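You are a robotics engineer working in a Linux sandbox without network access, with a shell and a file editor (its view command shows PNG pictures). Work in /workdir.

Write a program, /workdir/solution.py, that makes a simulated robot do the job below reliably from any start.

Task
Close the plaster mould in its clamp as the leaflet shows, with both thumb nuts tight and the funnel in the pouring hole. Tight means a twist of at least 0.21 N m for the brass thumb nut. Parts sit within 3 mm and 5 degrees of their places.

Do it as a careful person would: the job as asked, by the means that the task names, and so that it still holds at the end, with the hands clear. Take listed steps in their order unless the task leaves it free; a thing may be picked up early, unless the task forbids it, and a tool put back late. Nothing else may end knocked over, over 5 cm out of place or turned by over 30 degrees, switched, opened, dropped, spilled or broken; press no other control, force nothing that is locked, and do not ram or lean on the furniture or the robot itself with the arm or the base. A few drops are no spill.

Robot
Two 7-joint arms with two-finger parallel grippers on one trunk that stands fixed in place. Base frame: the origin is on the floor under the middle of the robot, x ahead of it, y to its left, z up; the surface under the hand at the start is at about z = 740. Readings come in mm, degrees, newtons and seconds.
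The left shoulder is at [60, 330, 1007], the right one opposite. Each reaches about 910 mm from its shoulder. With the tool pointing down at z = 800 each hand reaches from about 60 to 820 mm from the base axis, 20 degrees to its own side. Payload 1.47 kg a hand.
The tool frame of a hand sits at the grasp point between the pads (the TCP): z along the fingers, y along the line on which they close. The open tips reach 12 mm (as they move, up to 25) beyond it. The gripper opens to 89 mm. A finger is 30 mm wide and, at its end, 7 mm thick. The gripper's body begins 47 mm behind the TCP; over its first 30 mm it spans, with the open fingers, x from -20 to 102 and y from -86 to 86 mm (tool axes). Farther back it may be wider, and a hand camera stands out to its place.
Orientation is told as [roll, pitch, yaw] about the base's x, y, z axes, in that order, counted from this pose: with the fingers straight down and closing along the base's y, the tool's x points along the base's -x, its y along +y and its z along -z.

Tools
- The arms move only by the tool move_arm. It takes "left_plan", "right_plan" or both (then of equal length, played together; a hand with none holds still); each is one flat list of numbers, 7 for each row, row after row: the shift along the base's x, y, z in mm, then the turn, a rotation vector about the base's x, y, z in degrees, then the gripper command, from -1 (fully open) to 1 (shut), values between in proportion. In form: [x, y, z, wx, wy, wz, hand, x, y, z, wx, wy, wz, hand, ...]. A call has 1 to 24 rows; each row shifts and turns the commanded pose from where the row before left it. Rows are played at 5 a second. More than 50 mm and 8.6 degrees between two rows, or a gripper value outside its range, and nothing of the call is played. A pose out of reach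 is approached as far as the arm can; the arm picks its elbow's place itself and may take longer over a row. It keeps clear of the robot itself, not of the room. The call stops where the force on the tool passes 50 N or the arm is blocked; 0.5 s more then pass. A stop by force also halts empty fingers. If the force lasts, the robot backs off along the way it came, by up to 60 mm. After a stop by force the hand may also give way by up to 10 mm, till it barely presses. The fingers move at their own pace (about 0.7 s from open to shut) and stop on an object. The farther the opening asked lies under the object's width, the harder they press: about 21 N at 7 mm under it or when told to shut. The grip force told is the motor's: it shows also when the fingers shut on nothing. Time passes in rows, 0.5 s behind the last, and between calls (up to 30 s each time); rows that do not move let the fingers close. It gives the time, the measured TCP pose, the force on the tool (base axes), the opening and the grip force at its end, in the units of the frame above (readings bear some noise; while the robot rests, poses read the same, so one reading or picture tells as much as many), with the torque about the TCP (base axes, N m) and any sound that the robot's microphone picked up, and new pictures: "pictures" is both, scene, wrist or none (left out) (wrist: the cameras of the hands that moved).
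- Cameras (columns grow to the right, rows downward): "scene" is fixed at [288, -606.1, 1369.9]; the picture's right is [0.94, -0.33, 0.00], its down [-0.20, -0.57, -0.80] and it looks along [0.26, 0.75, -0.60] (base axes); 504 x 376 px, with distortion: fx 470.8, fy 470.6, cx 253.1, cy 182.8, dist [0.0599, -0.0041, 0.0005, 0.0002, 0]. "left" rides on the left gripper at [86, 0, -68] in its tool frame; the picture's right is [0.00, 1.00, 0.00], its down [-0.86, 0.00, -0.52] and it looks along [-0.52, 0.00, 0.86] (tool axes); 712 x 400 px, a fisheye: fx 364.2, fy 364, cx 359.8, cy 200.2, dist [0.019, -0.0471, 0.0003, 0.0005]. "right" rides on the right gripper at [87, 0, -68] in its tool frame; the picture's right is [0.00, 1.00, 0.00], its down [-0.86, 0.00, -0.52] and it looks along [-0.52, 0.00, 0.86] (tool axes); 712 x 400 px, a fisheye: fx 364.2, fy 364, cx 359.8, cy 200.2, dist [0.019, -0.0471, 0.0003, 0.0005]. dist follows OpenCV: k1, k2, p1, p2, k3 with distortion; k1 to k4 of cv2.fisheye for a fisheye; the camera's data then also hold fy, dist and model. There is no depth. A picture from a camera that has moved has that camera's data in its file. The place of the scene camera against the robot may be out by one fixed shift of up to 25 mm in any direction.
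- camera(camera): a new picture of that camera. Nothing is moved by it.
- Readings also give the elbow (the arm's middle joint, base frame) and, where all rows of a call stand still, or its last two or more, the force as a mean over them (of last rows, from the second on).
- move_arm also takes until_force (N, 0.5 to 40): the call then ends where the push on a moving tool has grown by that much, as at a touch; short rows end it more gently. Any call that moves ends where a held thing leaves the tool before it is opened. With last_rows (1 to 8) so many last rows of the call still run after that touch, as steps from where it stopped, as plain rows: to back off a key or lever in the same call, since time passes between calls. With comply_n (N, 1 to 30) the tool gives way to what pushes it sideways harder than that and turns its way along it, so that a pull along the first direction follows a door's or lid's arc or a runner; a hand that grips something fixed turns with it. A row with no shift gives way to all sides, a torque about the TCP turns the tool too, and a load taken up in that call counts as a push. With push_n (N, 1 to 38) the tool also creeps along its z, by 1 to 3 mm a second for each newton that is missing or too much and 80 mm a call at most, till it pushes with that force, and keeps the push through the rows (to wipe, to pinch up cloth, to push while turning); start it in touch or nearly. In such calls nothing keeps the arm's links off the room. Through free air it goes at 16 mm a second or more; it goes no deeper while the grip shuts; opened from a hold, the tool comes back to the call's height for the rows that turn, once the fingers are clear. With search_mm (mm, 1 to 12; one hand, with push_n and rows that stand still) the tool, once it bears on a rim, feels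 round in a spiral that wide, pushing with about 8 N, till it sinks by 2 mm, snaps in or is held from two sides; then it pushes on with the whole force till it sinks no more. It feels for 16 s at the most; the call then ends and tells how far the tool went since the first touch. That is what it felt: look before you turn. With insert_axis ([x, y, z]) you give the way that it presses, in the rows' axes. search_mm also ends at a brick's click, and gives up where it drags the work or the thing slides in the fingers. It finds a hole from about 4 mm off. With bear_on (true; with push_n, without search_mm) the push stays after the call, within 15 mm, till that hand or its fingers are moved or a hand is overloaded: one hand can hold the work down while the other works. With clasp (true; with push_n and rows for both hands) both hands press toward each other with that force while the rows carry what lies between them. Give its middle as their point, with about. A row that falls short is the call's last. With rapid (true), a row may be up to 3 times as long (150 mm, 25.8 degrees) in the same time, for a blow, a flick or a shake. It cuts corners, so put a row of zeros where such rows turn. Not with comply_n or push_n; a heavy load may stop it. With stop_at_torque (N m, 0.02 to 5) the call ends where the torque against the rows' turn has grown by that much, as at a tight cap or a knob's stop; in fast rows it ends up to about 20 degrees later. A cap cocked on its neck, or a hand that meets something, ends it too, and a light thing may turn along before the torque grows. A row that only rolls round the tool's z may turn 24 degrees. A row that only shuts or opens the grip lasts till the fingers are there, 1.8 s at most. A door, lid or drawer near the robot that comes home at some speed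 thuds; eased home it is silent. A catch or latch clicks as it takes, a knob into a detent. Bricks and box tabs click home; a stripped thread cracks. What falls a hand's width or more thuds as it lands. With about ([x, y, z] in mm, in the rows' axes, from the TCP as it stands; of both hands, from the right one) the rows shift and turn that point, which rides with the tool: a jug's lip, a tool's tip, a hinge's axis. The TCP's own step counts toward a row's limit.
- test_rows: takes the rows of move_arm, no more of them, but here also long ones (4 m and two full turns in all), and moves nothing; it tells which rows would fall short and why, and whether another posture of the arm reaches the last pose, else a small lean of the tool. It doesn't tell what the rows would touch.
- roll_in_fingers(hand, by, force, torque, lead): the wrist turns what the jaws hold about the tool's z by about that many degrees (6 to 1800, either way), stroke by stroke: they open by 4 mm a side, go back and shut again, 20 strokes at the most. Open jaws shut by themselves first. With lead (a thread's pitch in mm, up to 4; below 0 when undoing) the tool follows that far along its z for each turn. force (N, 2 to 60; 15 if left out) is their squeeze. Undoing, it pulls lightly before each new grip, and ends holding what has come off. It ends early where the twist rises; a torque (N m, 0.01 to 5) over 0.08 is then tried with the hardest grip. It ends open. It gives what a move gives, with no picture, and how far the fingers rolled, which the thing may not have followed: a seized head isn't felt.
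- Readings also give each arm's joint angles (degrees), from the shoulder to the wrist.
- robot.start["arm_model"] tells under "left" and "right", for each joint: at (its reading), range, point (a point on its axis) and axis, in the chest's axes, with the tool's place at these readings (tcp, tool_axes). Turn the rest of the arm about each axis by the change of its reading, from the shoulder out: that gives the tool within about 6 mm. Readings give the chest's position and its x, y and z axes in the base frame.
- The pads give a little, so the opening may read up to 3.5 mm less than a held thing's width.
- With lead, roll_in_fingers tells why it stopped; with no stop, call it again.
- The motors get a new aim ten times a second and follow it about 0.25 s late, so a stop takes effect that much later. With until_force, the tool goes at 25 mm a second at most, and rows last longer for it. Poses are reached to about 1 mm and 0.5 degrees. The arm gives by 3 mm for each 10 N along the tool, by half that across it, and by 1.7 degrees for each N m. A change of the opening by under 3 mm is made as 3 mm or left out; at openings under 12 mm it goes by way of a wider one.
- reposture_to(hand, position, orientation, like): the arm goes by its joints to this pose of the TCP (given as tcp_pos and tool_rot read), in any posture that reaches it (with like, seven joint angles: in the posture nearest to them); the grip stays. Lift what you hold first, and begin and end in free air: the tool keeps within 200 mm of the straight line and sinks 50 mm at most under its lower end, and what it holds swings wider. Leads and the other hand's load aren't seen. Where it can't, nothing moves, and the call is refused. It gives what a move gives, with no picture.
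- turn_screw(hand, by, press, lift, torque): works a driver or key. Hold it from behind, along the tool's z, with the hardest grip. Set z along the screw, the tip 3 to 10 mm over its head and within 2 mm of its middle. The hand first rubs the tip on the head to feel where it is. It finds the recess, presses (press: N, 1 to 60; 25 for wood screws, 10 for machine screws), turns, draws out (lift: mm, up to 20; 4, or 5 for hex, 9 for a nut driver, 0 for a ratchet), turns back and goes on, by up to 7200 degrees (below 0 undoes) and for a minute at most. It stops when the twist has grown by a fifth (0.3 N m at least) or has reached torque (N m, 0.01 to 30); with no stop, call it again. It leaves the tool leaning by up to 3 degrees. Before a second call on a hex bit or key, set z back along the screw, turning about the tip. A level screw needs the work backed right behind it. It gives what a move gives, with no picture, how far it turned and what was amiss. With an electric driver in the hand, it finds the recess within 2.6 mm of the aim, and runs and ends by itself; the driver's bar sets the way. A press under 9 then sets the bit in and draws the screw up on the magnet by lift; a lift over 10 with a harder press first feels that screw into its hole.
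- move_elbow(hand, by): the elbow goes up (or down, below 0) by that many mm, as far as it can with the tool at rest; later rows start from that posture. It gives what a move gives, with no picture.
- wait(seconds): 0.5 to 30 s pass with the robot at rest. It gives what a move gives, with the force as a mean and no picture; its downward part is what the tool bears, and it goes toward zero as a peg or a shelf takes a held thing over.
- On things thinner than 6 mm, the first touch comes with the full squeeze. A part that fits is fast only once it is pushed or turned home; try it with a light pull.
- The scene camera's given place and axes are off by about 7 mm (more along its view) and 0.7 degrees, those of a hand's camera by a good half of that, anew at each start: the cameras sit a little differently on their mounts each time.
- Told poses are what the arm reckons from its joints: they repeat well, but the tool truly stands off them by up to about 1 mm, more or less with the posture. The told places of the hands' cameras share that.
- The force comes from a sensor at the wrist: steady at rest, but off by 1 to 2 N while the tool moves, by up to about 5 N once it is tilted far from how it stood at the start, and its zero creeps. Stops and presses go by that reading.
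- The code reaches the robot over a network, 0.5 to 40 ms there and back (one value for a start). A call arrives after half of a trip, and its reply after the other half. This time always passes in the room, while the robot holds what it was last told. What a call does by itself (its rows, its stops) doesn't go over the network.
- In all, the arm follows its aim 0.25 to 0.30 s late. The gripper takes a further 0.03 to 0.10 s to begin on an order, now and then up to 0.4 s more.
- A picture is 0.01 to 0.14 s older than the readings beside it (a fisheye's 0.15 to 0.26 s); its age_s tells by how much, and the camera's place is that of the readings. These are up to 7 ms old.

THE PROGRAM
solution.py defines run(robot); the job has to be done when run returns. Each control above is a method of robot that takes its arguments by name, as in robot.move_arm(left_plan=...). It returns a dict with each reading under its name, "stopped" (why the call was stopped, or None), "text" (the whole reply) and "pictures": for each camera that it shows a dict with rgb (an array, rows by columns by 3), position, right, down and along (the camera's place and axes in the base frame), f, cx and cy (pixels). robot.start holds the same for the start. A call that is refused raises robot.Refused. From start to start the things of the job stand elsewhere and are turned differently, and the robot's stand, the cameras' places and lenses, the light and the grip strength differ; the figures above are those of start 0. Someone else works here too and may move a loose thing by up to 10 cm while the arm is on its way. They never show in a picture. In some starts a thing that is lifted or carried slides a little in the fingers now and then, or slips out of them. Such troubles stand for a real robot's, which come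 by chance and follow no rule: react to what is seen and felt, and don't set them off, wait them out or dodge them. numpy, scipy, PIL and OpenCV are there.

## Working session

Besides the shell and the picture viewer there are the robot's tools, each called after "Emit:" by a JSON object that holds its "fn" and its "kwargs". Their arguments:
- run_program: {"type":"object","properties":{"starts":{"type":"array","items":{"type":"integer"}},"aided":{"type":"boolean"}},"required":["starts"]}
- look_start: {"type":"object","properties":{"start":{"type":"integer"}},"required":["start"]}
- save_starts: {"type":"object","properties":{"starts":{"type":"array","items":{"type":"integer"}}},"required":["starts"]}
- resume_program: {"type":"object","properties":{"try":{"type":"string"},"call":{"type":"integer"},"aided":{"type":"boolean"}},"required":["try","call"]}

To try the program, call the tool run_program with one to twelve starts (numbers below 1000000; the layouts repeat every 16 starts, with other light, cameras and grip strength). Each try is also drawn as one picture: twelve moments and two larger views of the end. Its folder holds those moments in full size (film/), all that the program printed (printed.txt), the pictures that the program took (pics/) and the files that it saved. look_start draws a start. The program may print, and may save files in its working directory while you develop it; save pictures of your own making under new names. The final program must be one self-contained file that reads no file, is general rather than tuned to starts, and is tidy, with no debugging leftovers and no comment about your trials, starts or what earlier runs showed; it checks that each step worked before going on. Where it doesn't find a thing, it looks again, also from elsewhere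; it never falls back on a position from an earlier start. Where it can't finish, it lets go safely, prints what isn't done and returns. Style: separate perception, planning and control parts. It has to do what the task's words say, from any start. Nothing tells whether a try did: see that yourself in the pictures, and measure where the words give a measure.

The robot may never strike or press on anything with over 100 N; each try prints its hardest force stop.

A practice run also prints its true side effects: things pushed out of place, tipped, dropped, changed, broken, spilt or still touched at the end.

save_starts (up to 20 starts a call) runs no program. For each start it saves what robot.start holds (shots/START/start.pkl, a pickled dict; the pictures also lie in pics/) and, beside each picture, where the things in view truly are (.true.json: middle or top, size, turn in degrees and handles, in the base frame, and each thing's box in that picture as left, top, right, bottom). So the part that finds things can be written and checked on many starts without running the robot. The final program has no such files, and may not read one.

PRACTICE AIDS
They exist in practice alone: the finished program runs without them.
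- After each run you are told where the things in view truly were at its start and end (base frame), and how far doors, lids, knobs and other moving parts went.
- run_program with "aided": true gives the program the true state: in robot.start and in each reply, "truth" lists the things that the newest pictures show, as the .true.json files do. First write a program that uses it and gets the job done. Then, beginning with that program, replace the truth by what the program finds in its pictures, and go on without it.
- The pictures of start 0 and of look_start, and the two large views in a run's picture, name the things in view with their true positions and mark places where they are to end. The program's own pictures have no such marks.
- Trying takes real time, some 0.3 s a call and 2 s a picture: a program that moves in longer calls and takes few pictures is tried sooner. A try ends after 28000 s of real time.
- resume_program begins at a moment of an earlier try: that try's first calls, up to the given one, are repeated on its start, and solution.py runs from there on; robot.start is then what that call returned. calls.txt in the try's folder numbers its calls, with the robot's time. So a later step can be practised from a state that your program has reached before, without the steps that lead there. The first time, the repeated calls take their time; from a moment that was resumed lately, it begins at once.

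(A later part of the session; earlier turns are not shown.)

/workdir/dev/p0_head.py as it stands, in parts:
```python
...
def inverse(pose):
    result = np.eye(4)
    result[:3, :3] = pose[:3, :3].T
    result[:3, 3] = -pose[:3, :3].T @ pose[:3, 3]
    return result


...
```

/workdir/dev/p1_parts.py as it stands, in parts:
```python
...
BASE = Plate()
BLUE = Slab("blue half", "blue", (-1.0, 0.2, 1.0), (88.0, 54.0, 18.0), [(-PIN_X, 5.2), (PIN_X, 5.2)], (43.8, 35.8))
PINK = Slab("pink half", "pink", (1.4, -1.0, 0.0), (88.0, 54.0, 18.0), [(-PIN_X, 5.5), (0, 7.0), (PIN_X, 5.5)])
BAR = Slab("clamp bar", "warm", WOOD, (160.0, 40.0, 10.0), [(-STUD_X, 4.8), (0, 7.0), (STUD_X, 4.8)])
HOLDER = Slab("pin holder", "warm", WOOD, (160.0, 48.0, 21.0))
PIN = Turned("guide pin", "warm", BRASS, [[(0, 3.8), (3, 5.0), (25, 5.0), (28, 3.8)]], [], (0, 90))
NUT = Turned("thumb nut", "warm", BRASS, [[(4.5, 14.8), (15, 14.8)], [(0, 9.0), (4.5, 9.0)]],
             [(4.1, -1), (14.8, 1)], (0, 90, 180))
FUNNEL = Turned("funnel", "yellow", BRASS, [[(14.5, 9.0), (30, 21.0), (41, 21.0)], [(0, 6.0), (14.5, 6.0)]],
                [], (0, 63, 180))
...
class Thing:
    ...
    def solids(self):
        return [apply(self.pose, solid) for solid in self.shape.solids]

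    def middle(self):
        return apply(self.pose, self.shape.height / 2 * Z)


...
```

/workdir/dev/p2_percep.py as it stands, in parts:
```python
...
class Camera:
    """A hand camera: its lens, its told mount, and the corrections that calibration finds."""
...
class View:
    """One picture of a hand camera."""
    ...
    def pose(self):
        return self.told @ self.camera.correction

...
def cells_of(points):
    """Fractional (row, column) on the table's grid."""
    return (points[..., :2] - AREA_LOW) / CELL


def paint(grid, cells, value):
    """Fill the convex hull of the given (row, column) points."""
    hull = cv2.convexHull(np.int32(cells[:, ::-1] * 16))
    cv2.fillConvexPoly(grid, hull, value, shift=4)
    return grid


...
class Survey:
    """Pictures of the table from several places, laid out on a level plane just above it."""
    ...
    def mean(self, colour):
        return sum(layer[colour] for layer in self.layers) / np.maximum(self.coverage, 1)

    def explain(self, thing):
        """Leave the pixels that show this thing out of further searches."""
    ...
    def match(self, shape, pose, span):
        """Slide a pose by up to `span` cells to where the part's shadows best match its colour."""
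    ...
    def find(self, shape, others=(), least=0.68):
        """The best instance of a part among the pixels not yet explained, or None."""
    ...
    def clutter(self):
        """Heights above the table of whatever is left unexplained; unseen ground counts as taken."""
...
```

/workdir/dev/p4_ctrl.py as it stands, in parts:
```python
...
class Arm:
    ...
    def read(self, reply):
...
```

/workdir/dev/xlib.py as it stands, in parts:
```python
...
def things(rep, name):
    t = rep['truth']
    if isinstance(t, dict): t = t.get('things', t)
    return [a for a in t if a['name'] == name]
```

View /workdir/start0/pics/000_scene.png

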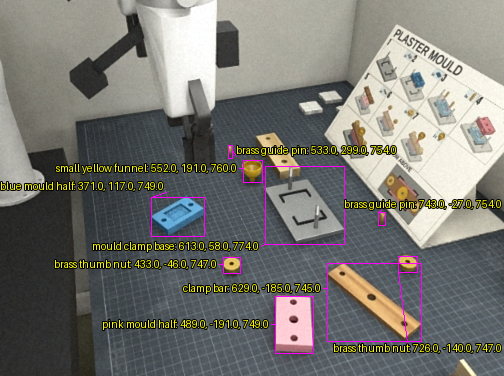

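Emit:
{"fn": "run_program", "kwargs": {"starts": [0,1,2,4,6,7,8,9,10,11,12,13]}}

```text
start 0: the program ran to its end; ended at 90 s after 76 calls; force stops 0; side effects: none; picture: runs/009_start0/film.png
truly, at the start (base frame, mm): mould clamp base middle [613.0, 58.0, 774.0], turned 90.0 degrees; blue mould half middle [371.0, 117.0, 749.0], turned 26.0 degrees; pink mould half middle [489.0, -191.0, 749.0], turned -112.0 degrees; clamp bar middle [629.0, -185.0, 745.0], turned 109.0 degrees; brass guide pin middle [533.0, 299.0, 754.0], turned -115.0 degrees; brass guide pin middle [743.0, -27.0, 754.0], turned -83.0 degrees; small yellow funnel middle [552.0, 191.0, 760.0], turned -139.0 degrees; brass thumb nut middle [433.0, -46.0, 747.0], turned -1.0 degrees; brass thumb nut middle [726.0, -140.0, 747.0], turned 28.0 degrees; short upright panel middle [532.0, -415.0, 778.0], turned -90.0 degrees
truly, at the end (base frame, mm): mould clamp base middle [613.0, 58.0, 774.0], turned 90.0 degrees; blue mould half middle [371.0, 117.0, 749.0], turned 26.0 degrees; pink mould half middle [489.0, -191.0, 749.0], turned -112.0 degrees; clamp bar middle [629.0, -185.0, 745.0], turned 109.0 degrees; brass guide pin middle [533.0, 299.0, 754.0], turned -115.0 degrees; brass guide pin middle [743.0, -27.0, 754.0], turned -83.0 degrees; small yellow funnel middle [552.0, 191.0, 760.0], turned -139.0 degrees; brass thumb nut middle [433.0, -46.0, 747.0], turned -1.0 degrees; brass thumb nut middle [726.0, -140.0, 747.0], turned 28.0 degrees; short upright panel middle [532.0, -415.0, 778.0], turned -90.0 degrees; short upright panel middle [574.0, -415.0, 778.0], turned -90.0 degrees; short upright panel middle [616.0, -415.0, 778.0], turned -90.0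 degrees; panel holder middle [595.0, -415.0, 748.0], turned -90.0 degrees; long back panel middle [658.0, -415.0, 778.0], turned -90.0 degrees; pin holder middle [635.0, 255.0, 750.0], turned -90.0 degrees
left base [613.38  57.53 740.  ] 90.32349951275731 0.8751904179209412
cal [ 2.19 -2.81 -2.24 -0.45 -0.03 -0.25] 0.985 1379 [613.3   59.56 740.  ] 90.58329750896227
touch True -0.7581285090655001 [0.  0.1 0.4]
right base [615.75  59.41 740.  ] 90.92646491761182 0.8808413726349374
cal [-0.16 -2.57 -1.87  0.06 -0.21  0.47] 0.9786921381337252 1332 [613.15  58.3  740.  ] 90.29698501044359
touch True -0.45792129804056003 [-0.2 -0.4  0. ]

start 1: the program ran to its end; ended at 89 s after 76 calls; force stops 0; side effects: none; picture: runs/009_start1/film.png
truly, at the start (base frame, mm): mould clamp base middle [464.0, 42.0, 774.0], turned -166.0 degrees; blue mould half middle [521.0, 185.0, 749.0], turned 162.0 degrees; pink mould half middle [610.0, -118.0, 749.0], turned 92.0 degrees; clamp bar middle [716.0, -18.0, 745.0], turned -75.0 degrees; brass guide pin middle [672.0, 297.0, 754.0], turned 110.0 degrees; brass guide pin middle [749.0, 95.0, 754.0], turned -152.0 degrees; small yellow funnel middle [598.0, 327.0, 760.0], turned -126.0 degrees; brass thumb nut middle [642.0, 79.0, 747.0], turned 77.0 degrees; brass thumb nut middle [595.0, -273.0, 747.0], turned 12.0 degrees; pin holder middle [635.0, 205.0, 750.0], turned -90.0 degrees
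truly, at the end (base frame, mm): mould clamp base middle [464.0, 42.0, 774.0], turned -166.0 degrees; blue mould half middle [521.0, 185.0, 749.0], turned 162.0 degrees; pink mould half middle [610.0, -118.0, 749.0], turned 92.0 degrees; clamp bar middle [716.0, -18.0, 745.0], turned -75.0 degrees; brass guide pin middle [672.0, 297.0, 754.0], turned 110.0 degrees; brass guide pin middle [749.0, 95.0, 754.0], turned -152.0 degrees; small yellow funnel middle [598.0, 327.0, 760.0], turned -126.0 degrees; brass thumb nut middle [642.0, 79.0, 747.0], turned 77.0 degrees; brass thumb nut middle [595.0, -273.0, 747.0], turned 12.0 degrees; short upright panel middle [532.0, -465.0, 778.0], turned -90.0 degrees; short upright panel middle [574.0, -465.0, 778.0], turned -90.0 degrees; short upright panel middle [616.0, -465.0, 778.0], turned -90.0 degrees; panel holder middle [595.0, -465.0, 748.0], turned -90.0 degrees; long back panel middle [658.0, -465.0, 778.0], turned -90.0 degrees; pin holder middle [635.0, 205.0, 750.0], turned -90.0 degrees
left base [460.12  37.03 740.  ] 13.677616445330404 0.8454435930825652
cal [ 0.21  0.46  0.16 -0.51  0.36  0.39] 0.9909638554216867 1316 [463.4   40.68 740.  ] 13.521217921257783
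touch True -0.2583382976149551 [ 0.  -0.1  0.4]
right base [473.79  44.91 740.  ] 13.946486986265906 0.8562839871697536
cal [-4.52 -5.92 -6.4   0.09 -0.17  0.32] 0.9873605947955391 1328 [465.52  42.   740.  ] 13.652007827778613
touch True 0.3414640420127171 [-0.2  0.1  0.2]

start 2: the program ran to its end; ended at 94 s after 76 calls; force stops 0; side effects: none; picture: runs/009_start2/film.png
truly, at the start (base frame, mm): mould clamp base middle [458.0, -53.0, 774.0], turned 1.0 degrees; blue mould half middle [458.0, 108.0, 749.0], turned -71.0 degrees; pink mould half middle [489.0, -223.0, 749.0], turned 26.0 degrees; clamp bar middle [706.0, -336.0, 745.0], turned -73.0 degrees; brass guide pin middle [718.0, 174.0, 754.0], turned -20.0 degrees; brass guide pin middle [511.0, -130.0, 754.0], turned -113.0 degrees; small yellow funnel middle [603.0, -4.0, 760.0], turned -109.0 degrees; brass thumb nut middle [735.0, 86.0, 747.0], turned -89.0 degrees; brass thumb nut middle [597.0, -107.0, 747.0], turned -152.0 degrees; short upright panel middle [532.0, -515.0, 778.0], turned -90.0 degrees; pin holder middle [635.0, 155.0, 750.0], turned -90.0 degrees; short upright panel middle [574.0, -515.0, 778.0], turned -90.0 degrees; short upright panel middle [616.0, -515.0, 778.0], turned -90.0 degrees; panel holder middle [595.0, -515.0, 748.0], turned -90.0 degrees; long back panel middle [658.0, -515.0, 778.0], turned -90.0 degrees
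truly, at the end (base frame, mm): mould clamp base middle [458.0, -53.0, 774.0], turned 1.0 degrees; blue mould half middle [458.0, 108.0, 749.0], turned -71.0 degrees; pink mould half middle [489.0, -223.0, 749.0], turned 26.0 degrees; clamp bar middle [706.0, -336.0, 745.0], turned -73.0 degrees; brass guide pin middle [718.0, 174.0, 754.0], turned -20.0 degrees; brass guide pin middle [511.0, -130.0, 754.0], turned -113.0 degrees; small yellow funnel middle [603.0, -4.0, 760.0], turned -109.0 degrees; brass thumb nut middle [735.0, 86.0, 747.0], turned -89.0 degrees; brass thumb nut middle [597.0, -107.0, 747.0], turned -152.0 degrees; short upright panel middle [532.0, -515.0, 778.0], turned -90.0 degrees; short upright panel middle [574.0, -515.0, 778.0], turned -90.0 degrees; short upright panel middle [616.0, -515.0, 778.0], turned -90.0 degrees; panel holder middle [595.0, -515.0, 748.0], turned -90.0 degrees
left base [461.28 -52.94 740.  ] 0.9565179565225523 0.8094837005339021
cal [-2.84 -2.36  1.28  0.16  0.42 -0.01] 0.9840304182509506 1294 [458.92 -53.33 740.  ] 1.244779054799013
touch True -0.858574984892698 [-0.1  0.3  0.2]
right base [454.06 -50.5  740.  ] 1.0724979877105683 0.8029151529433396
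cal [-2.25  0.06 -2.75 -0.72 -0.18  0.54] 0.9855403348554034 1295 [457.85 -53.33 740.  ] 0.8624370215871975
touch True -0.9589970657411868 [-0.1 -0.1  0.3]

start 4: the program ran to its end; ended at 92 s after 76 calls; force stops 0; side effects: none; picture: runs/009_start4/film.png
truly, at the start (base frame, mm): mould clamp base middle [525.0, -67.0, 774.0], turned -102.0 degrees; blue mould half middle [729.0, 88.0, 749.0], turned -109.0 degrees; pink mould half middle [588.0, -245.0, 749.0], turned 57.0 degrees; clamp bar middle [699.0, -205.0, 745.0], turned -69.0 degrees; brass guide pin middle [722.0, 245.0, 754.0], turned 170.0 degrees; brass guide pin middle [700.0, 281.0, 754.0], turned 12.0 degrees; small yellow funnel middle [415.0, 105.0, 760.0], turned 86.0 degrees; brass thumb nut middle [507.0, 218.0, 747.0], turned 18.0 degrees; brass thumb nut middle [653.0, -68.0, 747.0], turned 52.0 degrees; pin holder middle [635.0, 155.0, 750.0], turned -90.0 degrees; short upright panel middle [532.0, -515.0, 778.0], turned -90.0 degrees; short upright panel middle [574.0, -515.0, 778.0], turned -90.0 degrees
truly, at the end (base frame, mm): mould clamp base middle [525.0, -67.0, 774.0], turned -102.0 degrees; blue mould half middle [729.0, 88.0, 749.0], turned -109.0 degrees; pink mould half middle [588.0, -245.0, 749.0], turned 57.0 degrees; clamp bar middle [699.0, -205.0, 745.0], turned -69.0 degrees; brass guide pin middle [722.0, 245.0, 754.0], turned 170.0 degrees; brass guide pin middle [700.0, 281.0, 754.0], turned 12.0 degrees; small yellow funnel middle [415.0, 105.0, 760.0], turned 86.0 degrees; brass thumb nut middle [507.0, 218.0, 747.0], turned 18.0 degrees; brass thumb nut middle [653.0, -68.0, 747.0], turned 52.0 degrees; short upright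 panel middle [532.0, -515.0, 778.0], turned -90.0 degrees; short upright panel middle [574.0, -515.0, 778.0], turned -90.0 degrees; short upright panel middle [616.0, -515.0, 778.0], turned -90.0 degrees; panel holder middle [595.0, -515.0, 748.0], turned -90.0 degrees; long back panel middle [658.0, -515.0, 778.0], turned -90.0 degrees
left base [524.77 -67.56 740.  ] 77.8520139911622 0.8866589803939581
cal [ 0.46 -0.43 -1.42 -0.28  0.22 -0.17] 0.9862914862914863 1367 [525.91 -65.92 740.  ] 78.06729893401001
touch True -0.5594993545936404 [ 0.4 -0.3  0.5]
right base [525.58 -69.76 740.  ] 78.45845292610133 0.718883754889836
cal [ 0.86 -0.24 -7.84 -0.08  0.09 -0.08] 0.9870317002881844 1370 [524.06 -67.42 740.  ] 78.5575503815907
touch True -0.859537628536259 [ 0.1 -0.1  0.3]

start 6: the program ran to its end; ended at 94 s after 76 calls; force stops 0; side effects: none; picture: runs/009_start6/film.png
truly, at the start (base frame, mm): mould clamp base middle [562.0, 17.0, 774.0], turned -114.0 degrees; blue mould half middle [397.0, 142.0, 749.0], turned -61.0 degrees; pink mould half middle [425.0, -247.0, 749.0], turned 160.0 degrees; clamp bar middle [679.0, -226.0, 745.0], turned -6.0 degrees; brass guide pin middle [459.0, 230.0, 754.0], turned 162.0 degrees; brass guide pin middle [714.0, 98.0, 754.0], turned 62.0 degrees; small yellow funnel middle [557.0, 245.0, 760.0], turned 69.0 degrees; brass thumb nut middle [686.0, -64.0, 747.0], turned -146.0 degrees; brass thumb nut middle [386.0, 26.0, 747.0], turned 52.0 degrees; pin holder middle [635.0, 255.0, 750.0], turned -90.0 degrees; short upright panel middle [532.0, -415.0, 778.0], turned -90.0 degrees; short upright panel middle [574.0, -415.0, 778.0], turned -90.0 degrees; short upright panel middle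 [616.0, -415.0, 778.0], turned -90.0 degrees; panel holder middle [595.0, -415.0, 748.0], turned -90.0 degrees; long back panel middle [658.0, -415.0, 778.0], turned -90.0 degrees; fresh square cast middle [810.0, 450.0, 746.0], turned 178.0 degrees
truly, at the end (base frame, mm): mould clamp base middle [562.0, 17.0, 774.0], turned -114.0 degrees; blue mould half middle [397.0, 142.0, 749.0], turned -61.0 degrees; pink mould half middle [425.0, -247.0, 749.0], turned 160.0 degrees; clamp bar middle [679.0, -226.0, 745.0], turned -6.0 degrees; brass guide pin middle [459.0, 230.0, 754.0], turned 162.0 degrees; brass guide pin middle [714.0, 98.0, 754.0], turned 62.0 degrees; small yellow funnel middle [557.0, 245.0, 760.0], turned 69.0 degrees; brass thumb nut middle [686.0, -64.0, 747.0], turned -146.0 degrees; brass thumb nut middle [386.0, 26.0, 747.0], turned 52.0 degrees; short upright panel middle [532.0, -415.0, 778.0], turned -90.0 degrees; short upright panel middle [574.0, -415.0, 778.0], turned -90.0 degrees; short upright panel middle [616.0, -415.0, 778.0], turned -90.0 degrees; panel holder middle [595.0, -415.0, 748.0], turned -90.0 degrees; long back panel middle [658.0, -415.0, 778.0], turned -90.0 degrees; pin holder middle [635.0, 255.0, 750.0], turned -90.0 degrees
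left base [562.22  15.75 740.  ] 66.7658966143148 0.8935343478387106
cal [ 0.36 -2.55  4.63 -0.51  0.14 -0.01] 0.9855491329479769 1364 [562.95  17.54 740.  ] 66.66770830854857
touch True -0.35813651431431026 [0.3 0.3 0.1]
right base [560.5   20.22 740.  ] 67.37006708095363 0.8421072036193217
cal [ 0.49  0.82 -6.86 -0.27 -0.59  0.22] 0.9863407620416966 1372 [561.67  17.52 740.  ] 66.59563080518045
touch True -0.6590663306899387 [0.1 0.1 0.2]

start 7: the program ran to its end; ended at 92 s after 76 calls; force stops 0; side effects: none; picture: runs/009_start7/film.png
truly, at the start (base frame, mm): mould clamp base middle [575.0, 40.0, 774.0], turned -90.0 degrees; blue mould half middle [713.0, 299.0, 749.0], turned -108.0 degrees; pink mould half middle [594.0, -144.0, 749.0], turned 148.0 degrees; clamp bar middle [425.0, 97.0, 745.0], turned -105.0 degrees; brass guide pin middle [579.0, 156.0, 754.0], turned 152.0 degrees; brass guide pin middle [718.0, 217.0, 754.0], turned 116.0 degrees; small yellow funnel middle [636.0, 157.0, 760.0], turned 165.0 degrees; brass thumb nut middle [547.0, 235.0, 747.0], turned -37.0 degrees; brass thumb nut middle [692.0, 42.0, 747.0], turned 91.0 degrees; short upright panel middle [532.0, -415.0, 778.0], turned -90.0 degrees; short upright panel middle [574.0, -415.0, 778.0], turned -90.0 degrees; short upright panel middle [616.0, -415.0, 778.0], turned -90.0 degrees; panel holder middle [595.0, -415.0, 748.0], turned -90.0 degrees; long back panel middle [658.0, -415.0, 778.0], turned -90.0 degrees
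truly, at the end (base frame, mm): mould clamp base middle [575.0, 40.0, 774.0], turned -90.0 degrees; blue mould half middle [713.0, 299.0, 749.0], turned -108.0 degrees; pink mould half middle [594.0, -144.0, 749.0], turned 148.0 degrees; clamp bar middle [425.0, 97.0, 745.0], turned -105.0 degrees; brass guide pin middle [579.0, 156.0, 754.0], turned 152.0 degrees; brass guide pin middle [718.0, 217.0, 754.0], turned 116.0 degrees; small yellow funnel middle [636.0, 157.0, 760.0], turned 165.0 degrees; brass thumb nut middle [547.0, 235.0, 747.0], turned -37.0 degrees; brass thumb nut middle [692.0, 42.0, 747.0], turned 91.0 degrees; short upright panel middle [532.0, -415.0, 778.0], turned -90.0 degrees; short upright panel middle [574.0, -415.0, 778.0], turned -90.0 degrees; short upright panel middle [616.0, -415.0, 778.0], turned -90.0 degrees; panel holder middle [595.0, -415.0, 748.0], turned -90.0 degrees; long back panel middle [658.0, -415.0, 778.0], turned -90.0 degrees; pin holder middle [635.0, 255.0, 750.0], turned -90.0 degrees
left base [578.1   38.32 740.  ] 89.69145885546202 0.9027699046321458
cal [-0.49 -4.46 -6.14 -0.32  0.46 -0.5 ] 0.9864285714285714 1381 [574.45  39.61 740.  ] 90.32190033301073
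touch True -0.55791403975104 [0.2 0.1 0.2]
right base [571.43  37.38 740.  ] 90.1547148411438 0.9037266604785237
cal [-0.02 -1.75  3.01 -0.75  0.63 -0.12] 0.9801470588235294 1333 [575.41  40.52 740.  ] 90.41968940295808
touch True 0.24130987595640363 [-0.1 -0.3  0. ]

start 8: the program ran to its end; ended at 93 s after 76 calls; force stops 0; side effects: none; picture: runs/009_start8/film.png
truly, at the start (base frame, mm): mould clamp base middle [504.0, -5.0, 774.0], turned 130.0 degrees; blue mould half middle [666.0, 27.0, 749.0], turned 38.0 degrees; pink mould half middle [561.0, -223.0, 749.0], turned -94.0 degrees; clamp bar middle [731.0, -202.0, 745.0], turned 52.0 degrees; brass guide pin middle [643.0, 123.0, 754.0], turned -39.0 degrees; brass guide pin middle [756.0, 217.0, 754.0], turned -56.0 degrees; small yellow funnel middle [480.0, 283.0, 760.0], turned 116.0 degrees; brass thumb nut middle [522.0, 186.0, 747.0], turned -129.0 degrees; brass thumb nut middle [654.0, -335.0, 747.0], turned -130.0 degrees; short upright panel middle [582.0, -465.0, 778.0], turned -90.0 degrees; short upright panel middle [624.0, -465.0, 778.0], turned -90.0 degrees
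truly, at the end (base frame, mm): mould clamp base middle [504.0, -5.0, 774.0], turned 130.0 degrees; blue mould half middle [666.0, 27.0, 749.0], turned 38.0 degrees; pink mould half middle [561.0, -223.0, 749.0], turned -94.0 degrees; clamp bar middle [731.0, -202.0, 745.0], turned 52.0 degrees; brass guide pin middle [643.0, 123.0, 754.0], turned -39.0 degrees; brass guide pin middle [756.0, 217.0, 754.0], turned -56.0 degrees; small yellow funnel middle [480.0, 283.0, 760.0], turned 116.0 degrees; brass thumb nut middle [522.0, 186.0, 747.0], turned -129.0 degrees; brass thumb nut middle [654.0, -335.0, 747.0], turned -130.0 degrees; short upright panel middle [582.0, -465.0, 778.0], turned -90.0 degrees; short upright panel middle [624.0, -465.0, 778.0], turned -90.0 degrees; short upright panel middle [666.0, -465.0, 778.0], turned -90.0 degrees; panel holder middle [645.0, -465.0, 748.0], turned -90.0 degrees
left base [503.08  -7.08 740.  ] 130.3984247526912 0.9391947715460448
cal [ 1.66 -2.48  1.53 -0.55 -0.3   0.61] 0.9891146589259797 1363 [503.78  -6.02 740.  ] 129.7165194978497
touch True -0.4587205955901936 [ 0.4 -0.2  0.1]
right base [502.74  -1.18 740.  ] 130.81174738846983 0.6778847554493378
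cal [-1.   -2.76 10.26 -0.28 -0.05 -0.54] 0.9905385735080058 1361 [504.76  -4.93 740.  ] 130.73784562106144
touch True 1.1427593103072695 [-0.1  0.   0.1]

start 9: the program ran to its end; ended at 96 s after 76 calls; force stops 0; side effects: none; picture: runs/009_start9/film.png
truly, at the start (base frame, mm): mould clamp base middle [596.0, -65.0, 774.0], turned -91.0 degrees; blue mould half middle [389.0, 19.0, 749.0], turned -49.0 degrees; pink mould half middle [453.0, -229.0, 749.0], turned -1.0 degrees; clamp bar middle [612.0, -309.0, 745.0], turned -89.0 degrees; brass guide pin middle [564.0, 255.0, 754.0], turned 51.0 degrees; brass guide pin middle [688.0, 40.0, 754.0], turned 136.0 degrees; small yellow funnel middle [428.0, -80.0, 760.0], turned -29.0 degrees; brass thumb nut middle [705.0, 158.0, 747.0], turned 162.0 degrees; brass thumb nut middle [527.0, 162.0, 747.0], turned -111.0 degrees; pin holder middle [635.0, 155.0, 750.0], turned -90.0 degrees; short upright panel middle [532.0, -515.0, 778.0], turned -90.0 degrees; short upright panel middle [574.0, -515.0, 778.0], turned -90.0 degrees
truly, at the end (base frame, mm): mould clamp base middle [596.0, -65.0, 774.0], turned -91.0 degrees; blue mould half middle [389.0, 19.0, 749.0], turned -49.0 degrees; pink mould half middle [453.0, -229.0, 749.0], turned -1.0 degrees; clamp bar middle [612.0, -309.0, 745.0], turned -89.0 degrees; brass guide pin middle [564.0, 255.0, 754.0], turned 51.0 degrees; brass guide pin middle [688.0, 40.0, 754.0], turned 136.0 degrees; small yellow funnel middle [428.0, -80.0, 760.0], turned -29.0 degrees; brass thumb nut middle [705.0, 158.0, 747.0], turned 162.0 degrees; brass thumb nut middle [527.0, 162.0, 747.0], turned -111.0 degrees; short upright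 panel middle [532.0, -515.0, 778.0], turned -90.0 degrees; short upright panel middle [574.0, -515.0, 778.0], turned -90.0 degrees; short upright panel middle [616.0, -515.0, 778.0], turned -90.0 degrees; panel holder middle [595.0, -515.0, 748.0], turned -90.0 degrees; long back panel middle [658.0, -515.0, 778.0], turned -90.0 degrees
left base [599.77 -62.29 740.  ] 89.61813936480075 0.8631761557210623
cal [-3.46 -3.16 -3.78 -0.17  0.3   0.55] 0.9765395894428153 1332 [596.39 -64.52 740.  ] 89.03894408955937
touch True -0.6582010254453508 [0.3 0.  0.1]
right base [598.09 -70.58 740.  ] 89.37113840176036 0.8193087176337303
cal [ 2.66 -3.87 -9.25 -0.2   0.28  0.33] 0.975 1365 [595.28 -64.81 740.  ] 89.11999959953704
touch True -0.9589341419978155 [0.1 0.1 0. ]

start 10: the program ran to its end; ended at 90 s after 76 calls; force stops 0; side effects: none; picture: runs/009_start10/film.png
truly, at the start (base frame, mm): mould clamp base middle [579.0, 9.0, 774.0], turned -94.0 degrees; blue mould half middle [550.0, 208.0, 749.0], turned -99.0 degrees; pink mould half middle [427.0, 94.0, 749.0], turned -3.0 degrees; clamp bar middle [517.0, -232.0, 745.0], turned 63.0 degrees; brass guide pin middle [476.0, 147.0, 754.0], turned -136.0 degrees; brass guide pin middle [445.0, 201.0, 754.0], turned 38.0 degrees; small yellow funnel middle [421.0, -1.0, 760.0], turned -160.0 degrees; brass thumb nut middle [431.0, 185.0, 747.0], turned -133.0 degrees; brass thumb nut middle [684.0, -6.0, 747.0], turned -31.0 degrees; pin holder middle [635.0, 205.0, 750.0], turned -90.0 degrees; short upright panel middle [532.0, -465.0, 778.0], turned -90.0 degrees; short upright panel middle [574.0, -465.0, 778.0], turned -90.0 degrees; short upright panel middle [616.0, -465.0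, 778.0], turned -90.0 degrees; panel holder middle [595.0, -465.0, 748.0], turned -90.0 degrees; long back panel middle [658.0, -465.0, 778.0], turned -90.0 degrees; mould leaflet middle [849.0, 69.0, 873.0], turned -81.0 degrees
truly, at the end (base frame, mm): mould clamp base middle [579.0, 9.0, 774.0], turned -94.0 degrees; blue mould half middle [550.0, 208.0, 749.0], turned -99.0 degrees; pink mould half middle [427.0, 94.0, 749.0], turned -3.0 degrees; clamp bar middle [517.0, -232.0, 745.0], turned 63.0 degrees; brass guide pin middle [476.0, 147.0, 754.0], turned -136.0 degrees; brass guide pin middle [445.0, 201.0, 754.0], turned 38.0 degrees; small yellow funnel middle [421.0, -1.0, 760.0], turned -160.0 degrees; brass thumb nut middle [431.0, 185.0, 747.0], turned -133.0 degrees; brass thumb nut middle [684.0, -6.0, 747.0], turned -31.0 degrees; short upright panel middle [532.0, -465.0, 778.0], turned -90.0 degrees; short upright panel middle [574.0, -465.0, 778.0], turned -90.0 degrees; short upright panel middle [616.0, -465.0, 778.0], turned -90.0 degrees; panel holder middle [595.0, -465.0, 748.0], turned -90.0 degrees; long back panel middle [658.0, -465.0, 778.0], turned -90.0 degrees; pin holder middle [635.0, 205.0, 750.0], turned -90.0 degrees
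left base [584.97   7.41 740.  ] 86.40789634759135 0.8972639629396781
cal [ 0.56 -0.26 -2.02  0.58  0.14  0.45] 0.9842857142857143 1378 [579.57   8.19 740.  ] 86.02013631024829
touch True -0.25826641147932605 [0.2 0.2 0.1]
right base [575.81   5.31 740.  ] 85.5775483718126 0.9140438557680794
cal [ 2.78  1.7   3.4  -0.15  0.37 -0.63] 0.9801324503311258 1332 [579.17   9.48 740.  ] 86.31018488078085
touch True -0.15797881911601053 [ 0.1 -0.1  0.3]

start 11: the program ran to its end; ended at 93 s after 76 calls; force stops 0; side effects: none; picture: runs/009_start11/film.png
truly, at the start (base frame, mm): mould clamp base middle [566.0, -84.0, 774.0], turned -85.0 degrees; blue mould half middle [713.0, 157.0, 749.0], turned -79.0 degrees; pink mould half middle [401.0, -14.0, 749.0], turned -16.0 degrees; clamp bar middle [533.0, -324.0, 745.0], turned -46.0 degrees; brass guide pin middle [551.0, 234.0, 754.0], turned 23.0 degrees; brass guide pin middle [686.0, 268.0, 754.0], turned 11.0 degrees; small yellow funnel middle [694.0, -86.0, 760.0], turned 53.0 degrees; brass thumb nut middle [492.0, -211.0, 747.0], turned 135.0 degrees; brass thumb nut middle [405.0, -313.0, 747.0], turned -121.0 degrees; pin holder middle [635.0, 155.0, 750.0], turned -90.0 degrees; fresh square cast middle [810.0, 350.0, 746.0], turned 178.0 degrees; mould leaflet middle [872.0, -45.0, 873.0], turned -89.0 degrees; fresh square cast middle [900.0, 300.0, 746.0], turned 94.0 degrees; short upright panel middle [532.0, -515.0, 778.0], turned -90.0 degrees; fresh square cast middle [890.0, 390.0, 746.0], turned 87.0 degrees
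truly, at the end (base frame, mm): mould clamp base middle [566.0, -84.0, 774.0], turned -85.0 degrees; blue mould half middle [713.0, 157.0, 749.0], turned -79.0 degrees; pink mould half middle [401.0, -14.0, 749.0], turned -16.0 degrees; clamp bar middle [533.0, -324.0, 745.0], turned -46.0 degrees; brass guide pin middle [551.0, 234.0, 754.0], turned 23.0 degrees; brass guide pin middle [686.0, 268.0, 754.0], turned 11.0 degrees; small yellow funnel middle [694.0, -86.0, 760.0], turned 53.0 degrees; brass thumb nut middle [492.0, -211.0, 747.0], turned 135.0 degrees; brass thumb nut middle [405.0, -313.0, 747.0], turned -121.0 degrees; short upright panel middle [532.0, -515.0, 778.0], turned -90.0 degrees; short upright panel middle [574.0, -515.0, 778.0], turned -90.0 degrees; short upright panel middle [616.0, -515.0, 778.0], turned -90.0 degrees; panel holder middle [595.0, -515.0, 748.0], turned -90.0 degrees
left base [569.27 -80.86 740.  ] 94.82102235655643 0.6583956527990558
cal [ -2.89  -1.5  -12.04  -0.08   0.17   0.29] 0.9828571428571429 1376 [565.71 -84.81 740.  ] 94.55687027788957
touch True -0.6589713481841954 [0.1 0.1 0.3]
right base [565.26 -80.84 740.  ] 94.74407210222306 0.897266793014513
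cal [-2.03 -0.99 -0.74 -0.5  -0.04  0.29] 0.9835714285714285 1377 [566.94 -83.46 740.  ] 94.50854821242476
touch True -0.25844314199559903 [ 0.1 -0.4  0.1]

start 12: the program ran to its end; ended at 94 s after 76 calls; force stops 0; side effects: none; picture: runs/009_start12/film.png
truly, at the start (base frame, mm): mould clamp base middle [501.0, 16.0, 774.0], turned 9.0 degrees; blue mould half middle [415.0, 152.0, 749.0], turned -116.0 degrees; pink mould half middle [583.0, -173.0, 749.0], turned -166.0 degrees; clamp bar middle [678.0, -234.0, 745.0], turned -90.0 degrees; brass guide pin middle [704.0, 330.0, 754.0], turned 136.0 degrees; brass guide pin middle [641.0, 322.0, 754.0], turned 8.0 degrees; small yellow funnel middle [707.0, 90.0, 760.0], turned -11.0 degrees; brass thumb nut middle [389.0, -86.0, 747.0], turned 119.0 degrees; brass thumb nut middle [632.0, -5.0, 747.0], turned -157.0 degrees; pin holder middle [635.0, 205.0, 750.0], turned -90.0 degrees; short upright panel middle [532.0, -465.0, 778.0], turned -90.0 degrees; short upright panel middle [574.0, -465.0, 778.0], turned -90.0 degrees; short upright panel middle [616.0, -465.0, 778.0], turned -90.0 degrees; panel holder middle [595.0, -465.0, 748.0], turned -90.0 degrees; long back panel middle [658.0, -465.0, 778.0], turned -90.0 degrees
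truly, at the end (base frame, mm): mould clamp base middle [501.0, 16.0, 774.0], turned 9.0 degrees; blue mould half middle [415.0, 152.0, 749.0], turned -116.0 degrees; pink mould half middle [583.0, -173.0, 749.0], turned -166.0 degrees; clamp bar middle [678.0, -234.0, 745.0], turned -90.0 degrees; brass guide pin middle [704.0, 330.0, 754.0], turned 136.0 degrees; brass guide pin middle [641.0, 322.0, 754.0], turned 8.0 degrees; small yellow funnel middle [707.0, 90.0, 760.0], turned -11.0 degrees; brass thumb nut middle [389.0, -86.0, 747.0], turned 119.0 degrees; brass thumb nut middle [632.0, -5.0, 747.0], turned -157.0 degrees; short upright panel middle [532.0, -465.0, 778.0], turned -90.0 degrees; short upright panel middle [574.0, -465.0, 778.0], turned -90.0 degrees; short upright panel middle [616.0, -465.0, 778.0], turned -90.0 degrees; panel holder middle [595.0, -465.0, 748.0], turned -90.0 degrees; long back panel middle [658.0, -465.0, 778.0], turned -90.0 degrees; pin holder middle [635.0, 205.0, 750.0], turned -90.0 degrees
left base [499.6   12.59 740.  ] 7.927314738898044 0.7603352827751264
cal [ 2.49  2.55 -6.05 -0.18  0.17 -0.27] 0.9906001446131598 1370 [500.29  15.35 740.  ] 9.202429219130837
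touch True -0.5583360640289357 [0.4 0.  0.5]
right base [502.6   11.72 740.  ] 8.1307998456504 0.9320762428822627
cal [ 3.72  1.6  -4.34  0.24  0.01 -0.44] 0.987707881417209 1366 [501.21  15.04 740.  ] 8.816745730035787
touch True -1.7592526502476176 [-0.1 -0.3  0.2]

start 13: the program ran to its end; ended at 91 s after 76 calls; force stops 0; side effects: none; picture: runs/009_start13/film.png
truly, at the start (base frame, mm): mould clamp base middle [628.0, -90.0, 774.0], turned 94.0 degrees; blue mould half middle [723.0, 86.0, 749.0], turned -114.0 degrees; pink mould half middle [437.0, -301.0, 749.0], turned -37.0 degrees; clamp bar middle [487.0, -5.0, 745.0], turned -72.0 degrees; brass guide pin middle [647.0, 270.0, 754.0], turned 82.0 degrees; brass guide pin middle [562.0, 41.0, 754.0], turned 7.0 degrees; small yellow funnel middle [568.0, -259.0, 760.0], turned -3.0 degrees; brass thumb nut middle [569.0, 61.0, 747.0], turned -169.0 degrees; brass thumb nut middle [689.0, 294.0, 747.0], turned 45.0 degrees; short upright panel middle [574.0, -515.0, 778.0], turned -90.0 degrees; short upright panel middle [532.0, -515.0, 778.0], turned -90.0 degrees; short upright panel middle [616.0, -515.0, 778.0], turned -90.0 degrees; long back panel middle [658.0, -515.0, 778.0], turned -90.0 degrees; panel holder middle [595.0, -515.0, 748.0], turned -90.0 degrees; pin holder middle [635.0, 155.0, 750.0], turned -90.0 degrees; sealed casting stone tub middle [900.0, -395.0, 813.0], turned -98.0 degrees
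truly, at the end (base frame, mm): mould clamp base middle [628.0, -90.0, 774.0], turned 94.0 degrees; blue mould half middle [723.0, 86.0, 749.0], turned -114.0 degrees; pink mould half middle [437.0, -301.0, 749.0], turned -37.0 degrees; clamp bar middle [487.0, -5.0, 745.0], turned -72.0 degrees; brass guide pin middle [647.0, 270.0, 754.0], turned 82.0 degrees; brass guide pin middle [562.0, 41.0, 754.0], turned 7.0 degrees; small yellow funnel middle [568.0, -259.0, 760.0], turned -3.0 degrees; brass thumb nut middle [569.0, 61.0, 747.0], turned -169.0 degrees; brass thumb nut middle [689.0, 294.0, 747.0], turned 45.0 degrees; short upright panel middle [532.0, -515.0, 778.0], turned -90.0 degrees; short upright panel middle [574.0, -515.0, 778.0], turned -90.0 degrees; short upright panel middle [616.0, -515.0, 778.0], turned -90.0 degrees; panel holder middle [595.0, -515.0, 748.0], turned -90.0 degrees
left base [638.22 -95.25 740.  ] 94.8818750871917 0.6657804326845904
cal [ 1.79 -4.42  5.9   0.29  0.38 -0.31] 0.9808575803981623 1281 [628.89 -89.26 740.  ] 94.73520860749358
touch True -0.6586564552942491 [0.1 0.  0. ]
right base [626.37 -95.94 740.  ] 94.25264504173856 0.8366670193352098
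cal [ 4.25  0.47 -1.58 -0.01  0.18 -0.05] 0.9817117776152158 1342 [628.1  -90.65 740.  ] 94.36094900585718
touch True -0.6588771884714788 [-0.1 -0.1 -0.1]
```

```bash
cd /workdir; mkdir -p surveys; for d in runs/008_start* runs/009_start*; do s=${d##*start}; cp $d/survey.pkl surveys/$s.pkl; done; ls surveys
cat > dev/tlib.py <<'EOF'
import sys,time,pickle,json,re
src=''.join(open(f'/workdir/dev/{n}.py').read() for n in ('p0_head','p1_parts','p2_percep','p3_plan')); exec(compile(src,'all','exec'))
open('/tmp/all.py','w').write(src)
np.set_printoptions(precision=2,suppress=True,linewidth=170)
def truth(s):
    out={}
    for c in ['scene','right','left']:
        for t in json.load(open(f'/workdir/shots/{s}/pics/000_{c}.true.json'))['things']: out[(t['name'],tuple(t['centre']))]=t
    return list(out.values())
def mkcam(d):
    c=Camera.__new__(Camera); c.__dict__.update(d); return c
def mkview(c,d):
    v=View.__new__(View); v.camera=c; v.opening=d['opening']; v.told=d['told']; v.tool=v.told@inverse(c.mount); v.image=np.float32(d['rgb'])*c.gains; return v
def load(s):
    d=pickle.load(open(f'/workdir/surveys/{s}.pkl','rb')); out={}
    for side in d:
        c=mkcam(d[side]['cam'])
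        out[side]=dict(cam=c,cal=[mkview(c,x) for x in d[side]['cal']],sur=[mkview(c,x) for x in d[side]['sur']],base=d[side]['base'])
    return out
KEY={'clamp base':'clamp base','blue half':'blue','pink half':'pink','clamp bar':'clamp bar','pin holder':'pin holder','guide pin':'guide pin','thumb nut':'thumb nut','funnel':'funnel'}
EOF
cat > dev/t_det.py <<'EOF'
exec(open('/workdir/dev/tlib.py').read())
for s in map(int,sys.argv[1:]):
    d=load(s); tr=truth(s); t0=time.time()
    views=[v for side in d for v in d[side]['sur']+d[side]['cal'][:1]]
    sv=Survey(views); things=[]; line=f'{s:2d} [{time.time()-t0:.1f}]'
    for shape in (BASE,BLUE,PINK,BAR,HOLDER,FUNNEL,NUT,NUT,PIN,PIN,PIN):
        t0=time.time()
        th=sv.find(shape,things,least=0.3)
        if th is None: line+=f'\n    {shape.name}: none'; continue
        m=th.middle(); c=[t for t in tr if KEY[shape.name] in t['name']]
        e=min([np.array(t['centre'][:2])-m[:2] for t in c] or [np.array([999,999])],key=np.linalg.norm)
        line+=f'\n    {shape.name}: r={sv.rating:.2f} at {m.round()} err {e.round(1)} up {th.pose[2,2]:.2f} [{time.time()-t0:.1f}]'
        if sv.rating>0.6: things.append(th); sv.explain(th)
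    print(line)
    cl=sv.clutter()
    img=np.dstack([np.clip(cl,0,255)]*3).astype(np.uint8); img[cl>0]=np.maximum(img[cl>0],60)
    for th in things:
        for so in th.solids(): paint(img,cells_of(so),(0,200,0))
    an=np.uint8((sv.mean('any')+1)*127); wa=np.uint8((sv.mean('warm')+1)*127)
    cv2.imwrite(f'/tmp/det{s}.png',np.hstack([img,np.dstack([an]*3),np.dstack([wa]*3)])[::-1,::-1])
EOF
python3 dev/t_det.py 0 3 5
```

```text
0.pkl
1.pkl
10.pkl
11.pkl
12.pkl
13.pkl
2.pkl
3.pkl
4.pkl
5.pkl
6.pkl
7.pkl
8.pkl
9.pkl
 0 [0.8]
    clamp base: r=0.74 at [613.  59. 746.] err [-0.3 -0.8] up 1.00 [4.4]
    blue half: r=0.98 at [372. 118. 749.] err [-0.7 -0.7] up 1.00 [0.5]
    pink half: r=0.86 at [ 490. -191.  749.] err [-0.6 -0.1] up 1.00 [1.0]
    clamp bar: r=0.85 at [ 629. -186.  745.] err [0.  0.6] up 1.00 [4.9]
    pin holder: r=0.85 at [636. 256. 750.] err [999 999] up 1.00 [4.3]
    funnel: r=0.83 at [552. 193. 760.] err [-0.2 -1.7] up 1.00 [1.8]
    thumb nut: r=0.91 at [ 727. -140.  748.] err [-0.7  0.2] up 1.00 [0.4]
    thumb nut: r=0.90 at [434. -46. 748.] err [-0.8  0.5] up 1.00 [2.5]
    guide pin: r=0.85 at [532. 301. 754.] err [ 1.1 -1.6] up 1.00 [2.0]
    guide pin: r=0.84 at [745. -26. 754.] err [-2.4 -0.9] up 1.00 [1.8]
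    guide pin: r=0.37 at [ 534. -345.  745.] err [208.9 317.6] up 0.00 [1.6]
 3 [0.8]
    clamp base: r=0.76 at [575. -60. 746.] err [ 0.1 -0.1] up 1.00 [4.6]
    blue half: r=0.89 at [348.   7. 749.] err [ 0.4 -0.3] up 1.00 [0.4]
    pink half: r=0.89 at [ 383. -154.  749.] err [ 0.2 -0.4] up 1.00 [0.6]
    clamp bar: r=0.85 at [ 543. -269.  745.] err [0.5 0.5] up 1.00 [3.9]
    pin holder: r=0.81 at [575. 193. 750.] err [ 0.5 -0.6] up 1.00 [3.7]
    funnel: r=0.88 at [437.   8. 760.] err [ 0.4 -0.6] up 1.00 [1.7]
    thumb nut: r=0.89 at [ 757. -337.  748.] err [0.3 0.3] up 1.00 [1.6]
    thumb nut: r=0.87 at [718. 194. 748.] err [ 0.3 -1. ] up 1.00 [1.7]
    guide pin: r=0.82 at [634. 260. 745.] err [ 1.4 -1. ] up 0.00 [1.2]
    guide pin: r=0.77 at [722. -49. 754.] err [-1.3 -0.1] up 1.00 [1.1]
    guide pin: r=0.36 at [ 531. -444.  745.] err [190.  395.4] up 0.00 [1.0]
 5 [0.8]
    clamp base: r=0.71 at [619. -11. 746.] err [-0.3  0.3] up 1.00 [4.1]
    blue half: r=0.81 at [393.  80. 749.] err [1.7 0.1] up 1.00 [0.6]
    pink half: r=0.91 at [ 550. -240.  749.] err [0.2 0.6] up 1.00 [0.9]
    clamp bar: r=0.87 at [ 769. -291.  745.] err [-0.1  0.8] up 1.00 [4.0]
    pin holder: r=0.88 at [588. 248. 750.] err [1.  0.4] up 1.00 [4.1]
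    funnel: r=0.90 at [531. 220. 755.] err [ 0.5 -0.4] up 0.45 [2.2]
    thumb nut: r=0.89 at [761.  47. 748.] err [1.1 1.2] up 1.00 [2.2]
    thumb nut: r=0.85 at [673. 229. 748.] err [1.2 1. ] up 1.00 [2.1]
    guide pin: r=0.83 at [607. 110. 754.] err [1.2 0.4] up 1.00 [1.5]
    guide pin: r=0.78 at [770. -70. 754.] err [0.6 0.1] up 1.00 [1.4]
    guide pin: r=0.37 at [ 241. -264.  754.] err [366.5 374.5] up 1.00 [1.3]
```

```bash
cd /workdir; (python3 dev/t_det.py 1 2 4 6 7 8 > /tmp/a.txt &  python3 dev/t_det.py 9 10 11 12 13 > /tmp/b.txt; wait); cat /tmp/a.txt /tmp/b.txt | python3 -c "
import sys,re
for l in sys.stdin:
    m=re.match(r'\s+(.*): r=([\d.]+) at \[(.*?)\] err \[(.*?)\] up ([-\d.]+)',l)
    if m:
        e=[float(x) for x in m[4].split()]; e=(e[0]**2+e[1]**2)**.5
        print(m[1].split()[-1][:4]+('' if m[1].split()[-1]!='half' else m[1][0]),m[2],'%.1f'%e if e<50 else 'FAR',('' if m[5]=='1.00' else 'up'+m[5]),end='|')
    else: print(); print(l.strip(),end=' ')
"
```

```text
1 [1.0] base 0.73 1.4 |halfb 0.81 0.7 |halfp 0.78 1.3 |bar 0.69 1.8 |hold 0.75 0.8 |funn 0.86 1.4 |nut 0.88 1.5 |nut 0.78 1.4 |pin 0.78 2.9 |pin 0.72 2.4 |pin 0.40 FAR up0.00|
2 [1.0] base 0.79 0.8 |halfb 0.91 0.9 |halfp 0.80 1.4 |bar 0.84 0.9 |hold 0.89 1.3 |funn 0.79 1.9 |nut 0.88 1.5 |nut 0.86 1.4 |pin 0.84 1.4 |pin 0.81 2.0 |pin 0.39 FAR up0.00|
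4 [0.9] base 0.73 0.9 |halfb 0.84 1.8 |halfp 0.76 0.5 |bar 0.77 1.7 |hold 0.79 1.7 |funn 0.79 0.9 |nut 0.81 0.7 |nut 0.78 2.4 |pin 0.67 1.6 |pin 0.62 4.3 |pin 0.35 FAR up0.00|
6 [0.9] base 0.75 0.9 |halfb 0.94 0.6 |halfp 0.89 0.5 |bar 0.84 1.4 |hold 0.87 1.1 |funn 0.85 0.6 |nut 0.88 0.7 |nut 0.88 0.7 |pin 0.89 0.1 |pin 0.87 1.0 |
guide pin: none 
7 [0.9] base 0.75 0.8 |halfb 0.88 1.2 |halfp 0.84 1.1 |bar 0.90 1.3 |hold 0.78 FAR |funn 0.72 1.0 |nut 0.90 1.0 |nut 0.83 1.6 |pin 0.84 1.2 |pin 0.72 1.9 |pin 0.33 FAR up0.00|
8 [0.8] base 0.80 0.4 |halfb 0.74 1.2 |halfp 0.73 1.2 |bar 0.77 2.0 |hold 0.70 FAR |funn 0.83 0.2 |nut 0.82 2.7 |nut 0.79 0.9 |pin 0.64 1.5 |pin 0.64 1.8 |pin 0.40 FAR up0.00|
9 [0.9] base 0.74 1.0 |halfb 0.88 0.4 |halfp 0.91 0.4 |bar 0.91 0.3 |hold 0.85 1.2 |funn 0.80 0.9 |nut 0.90 1.5 |nut 0.88 1.6 |pin 0.87 0.9 |pin 0.80 0.9 |
guide pin: none 
10 [0.9] base 0.70 0.9 |halfb 0.85 1.3 |halfp 0.87 0.4 |bar 0.88 0.8 |hold 0.82 0.8 |funn 0.86 0.8 |nut 0.82 0.4 |nut 0.73 1.7 |pin 0.79 0.4 |pin 0.65 0.8 |pin 0.31 FAR up0.00|
11 [0.9] base 0.75 0.5 |halfb 0.81 0.9 |halfp 0.79 0.9 |bar 0.91 0.7 |hold 0.89 0.9 |funn 0.76 0.4 |nut 0.91 1.2 |nut 0.90 1.3 |pin 0.84 0.9 |pin 0.76 1.0 |
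guide pin: none 
12 [0.9] base 0.84 0.7 |halfb 0.91 1.3 |halfp 0.89 1.8 |bar 0.87 1.5 |hold 0.80 0.8 |funn 0.90 0.8 |nut 0.88 1.9 |nut 0.86 1.3 |pin 0.87 1.7 |pin 0.82 0.3 |pin 0.34 FAR up0.00|
13 [0.9] base 0.78 0.6 |halfb 0.90 1.2 |halfp 0.77 0.9 |bar 0.95 0.6 |hold 0.83 0.6 |funn 0.87 0.6 |nut 0.86 1.5 |nut 0.79 0.9 |pin 0.75 1.7 |pin 0.64 1.7 |pin 0.39 FAR up0.00|
```

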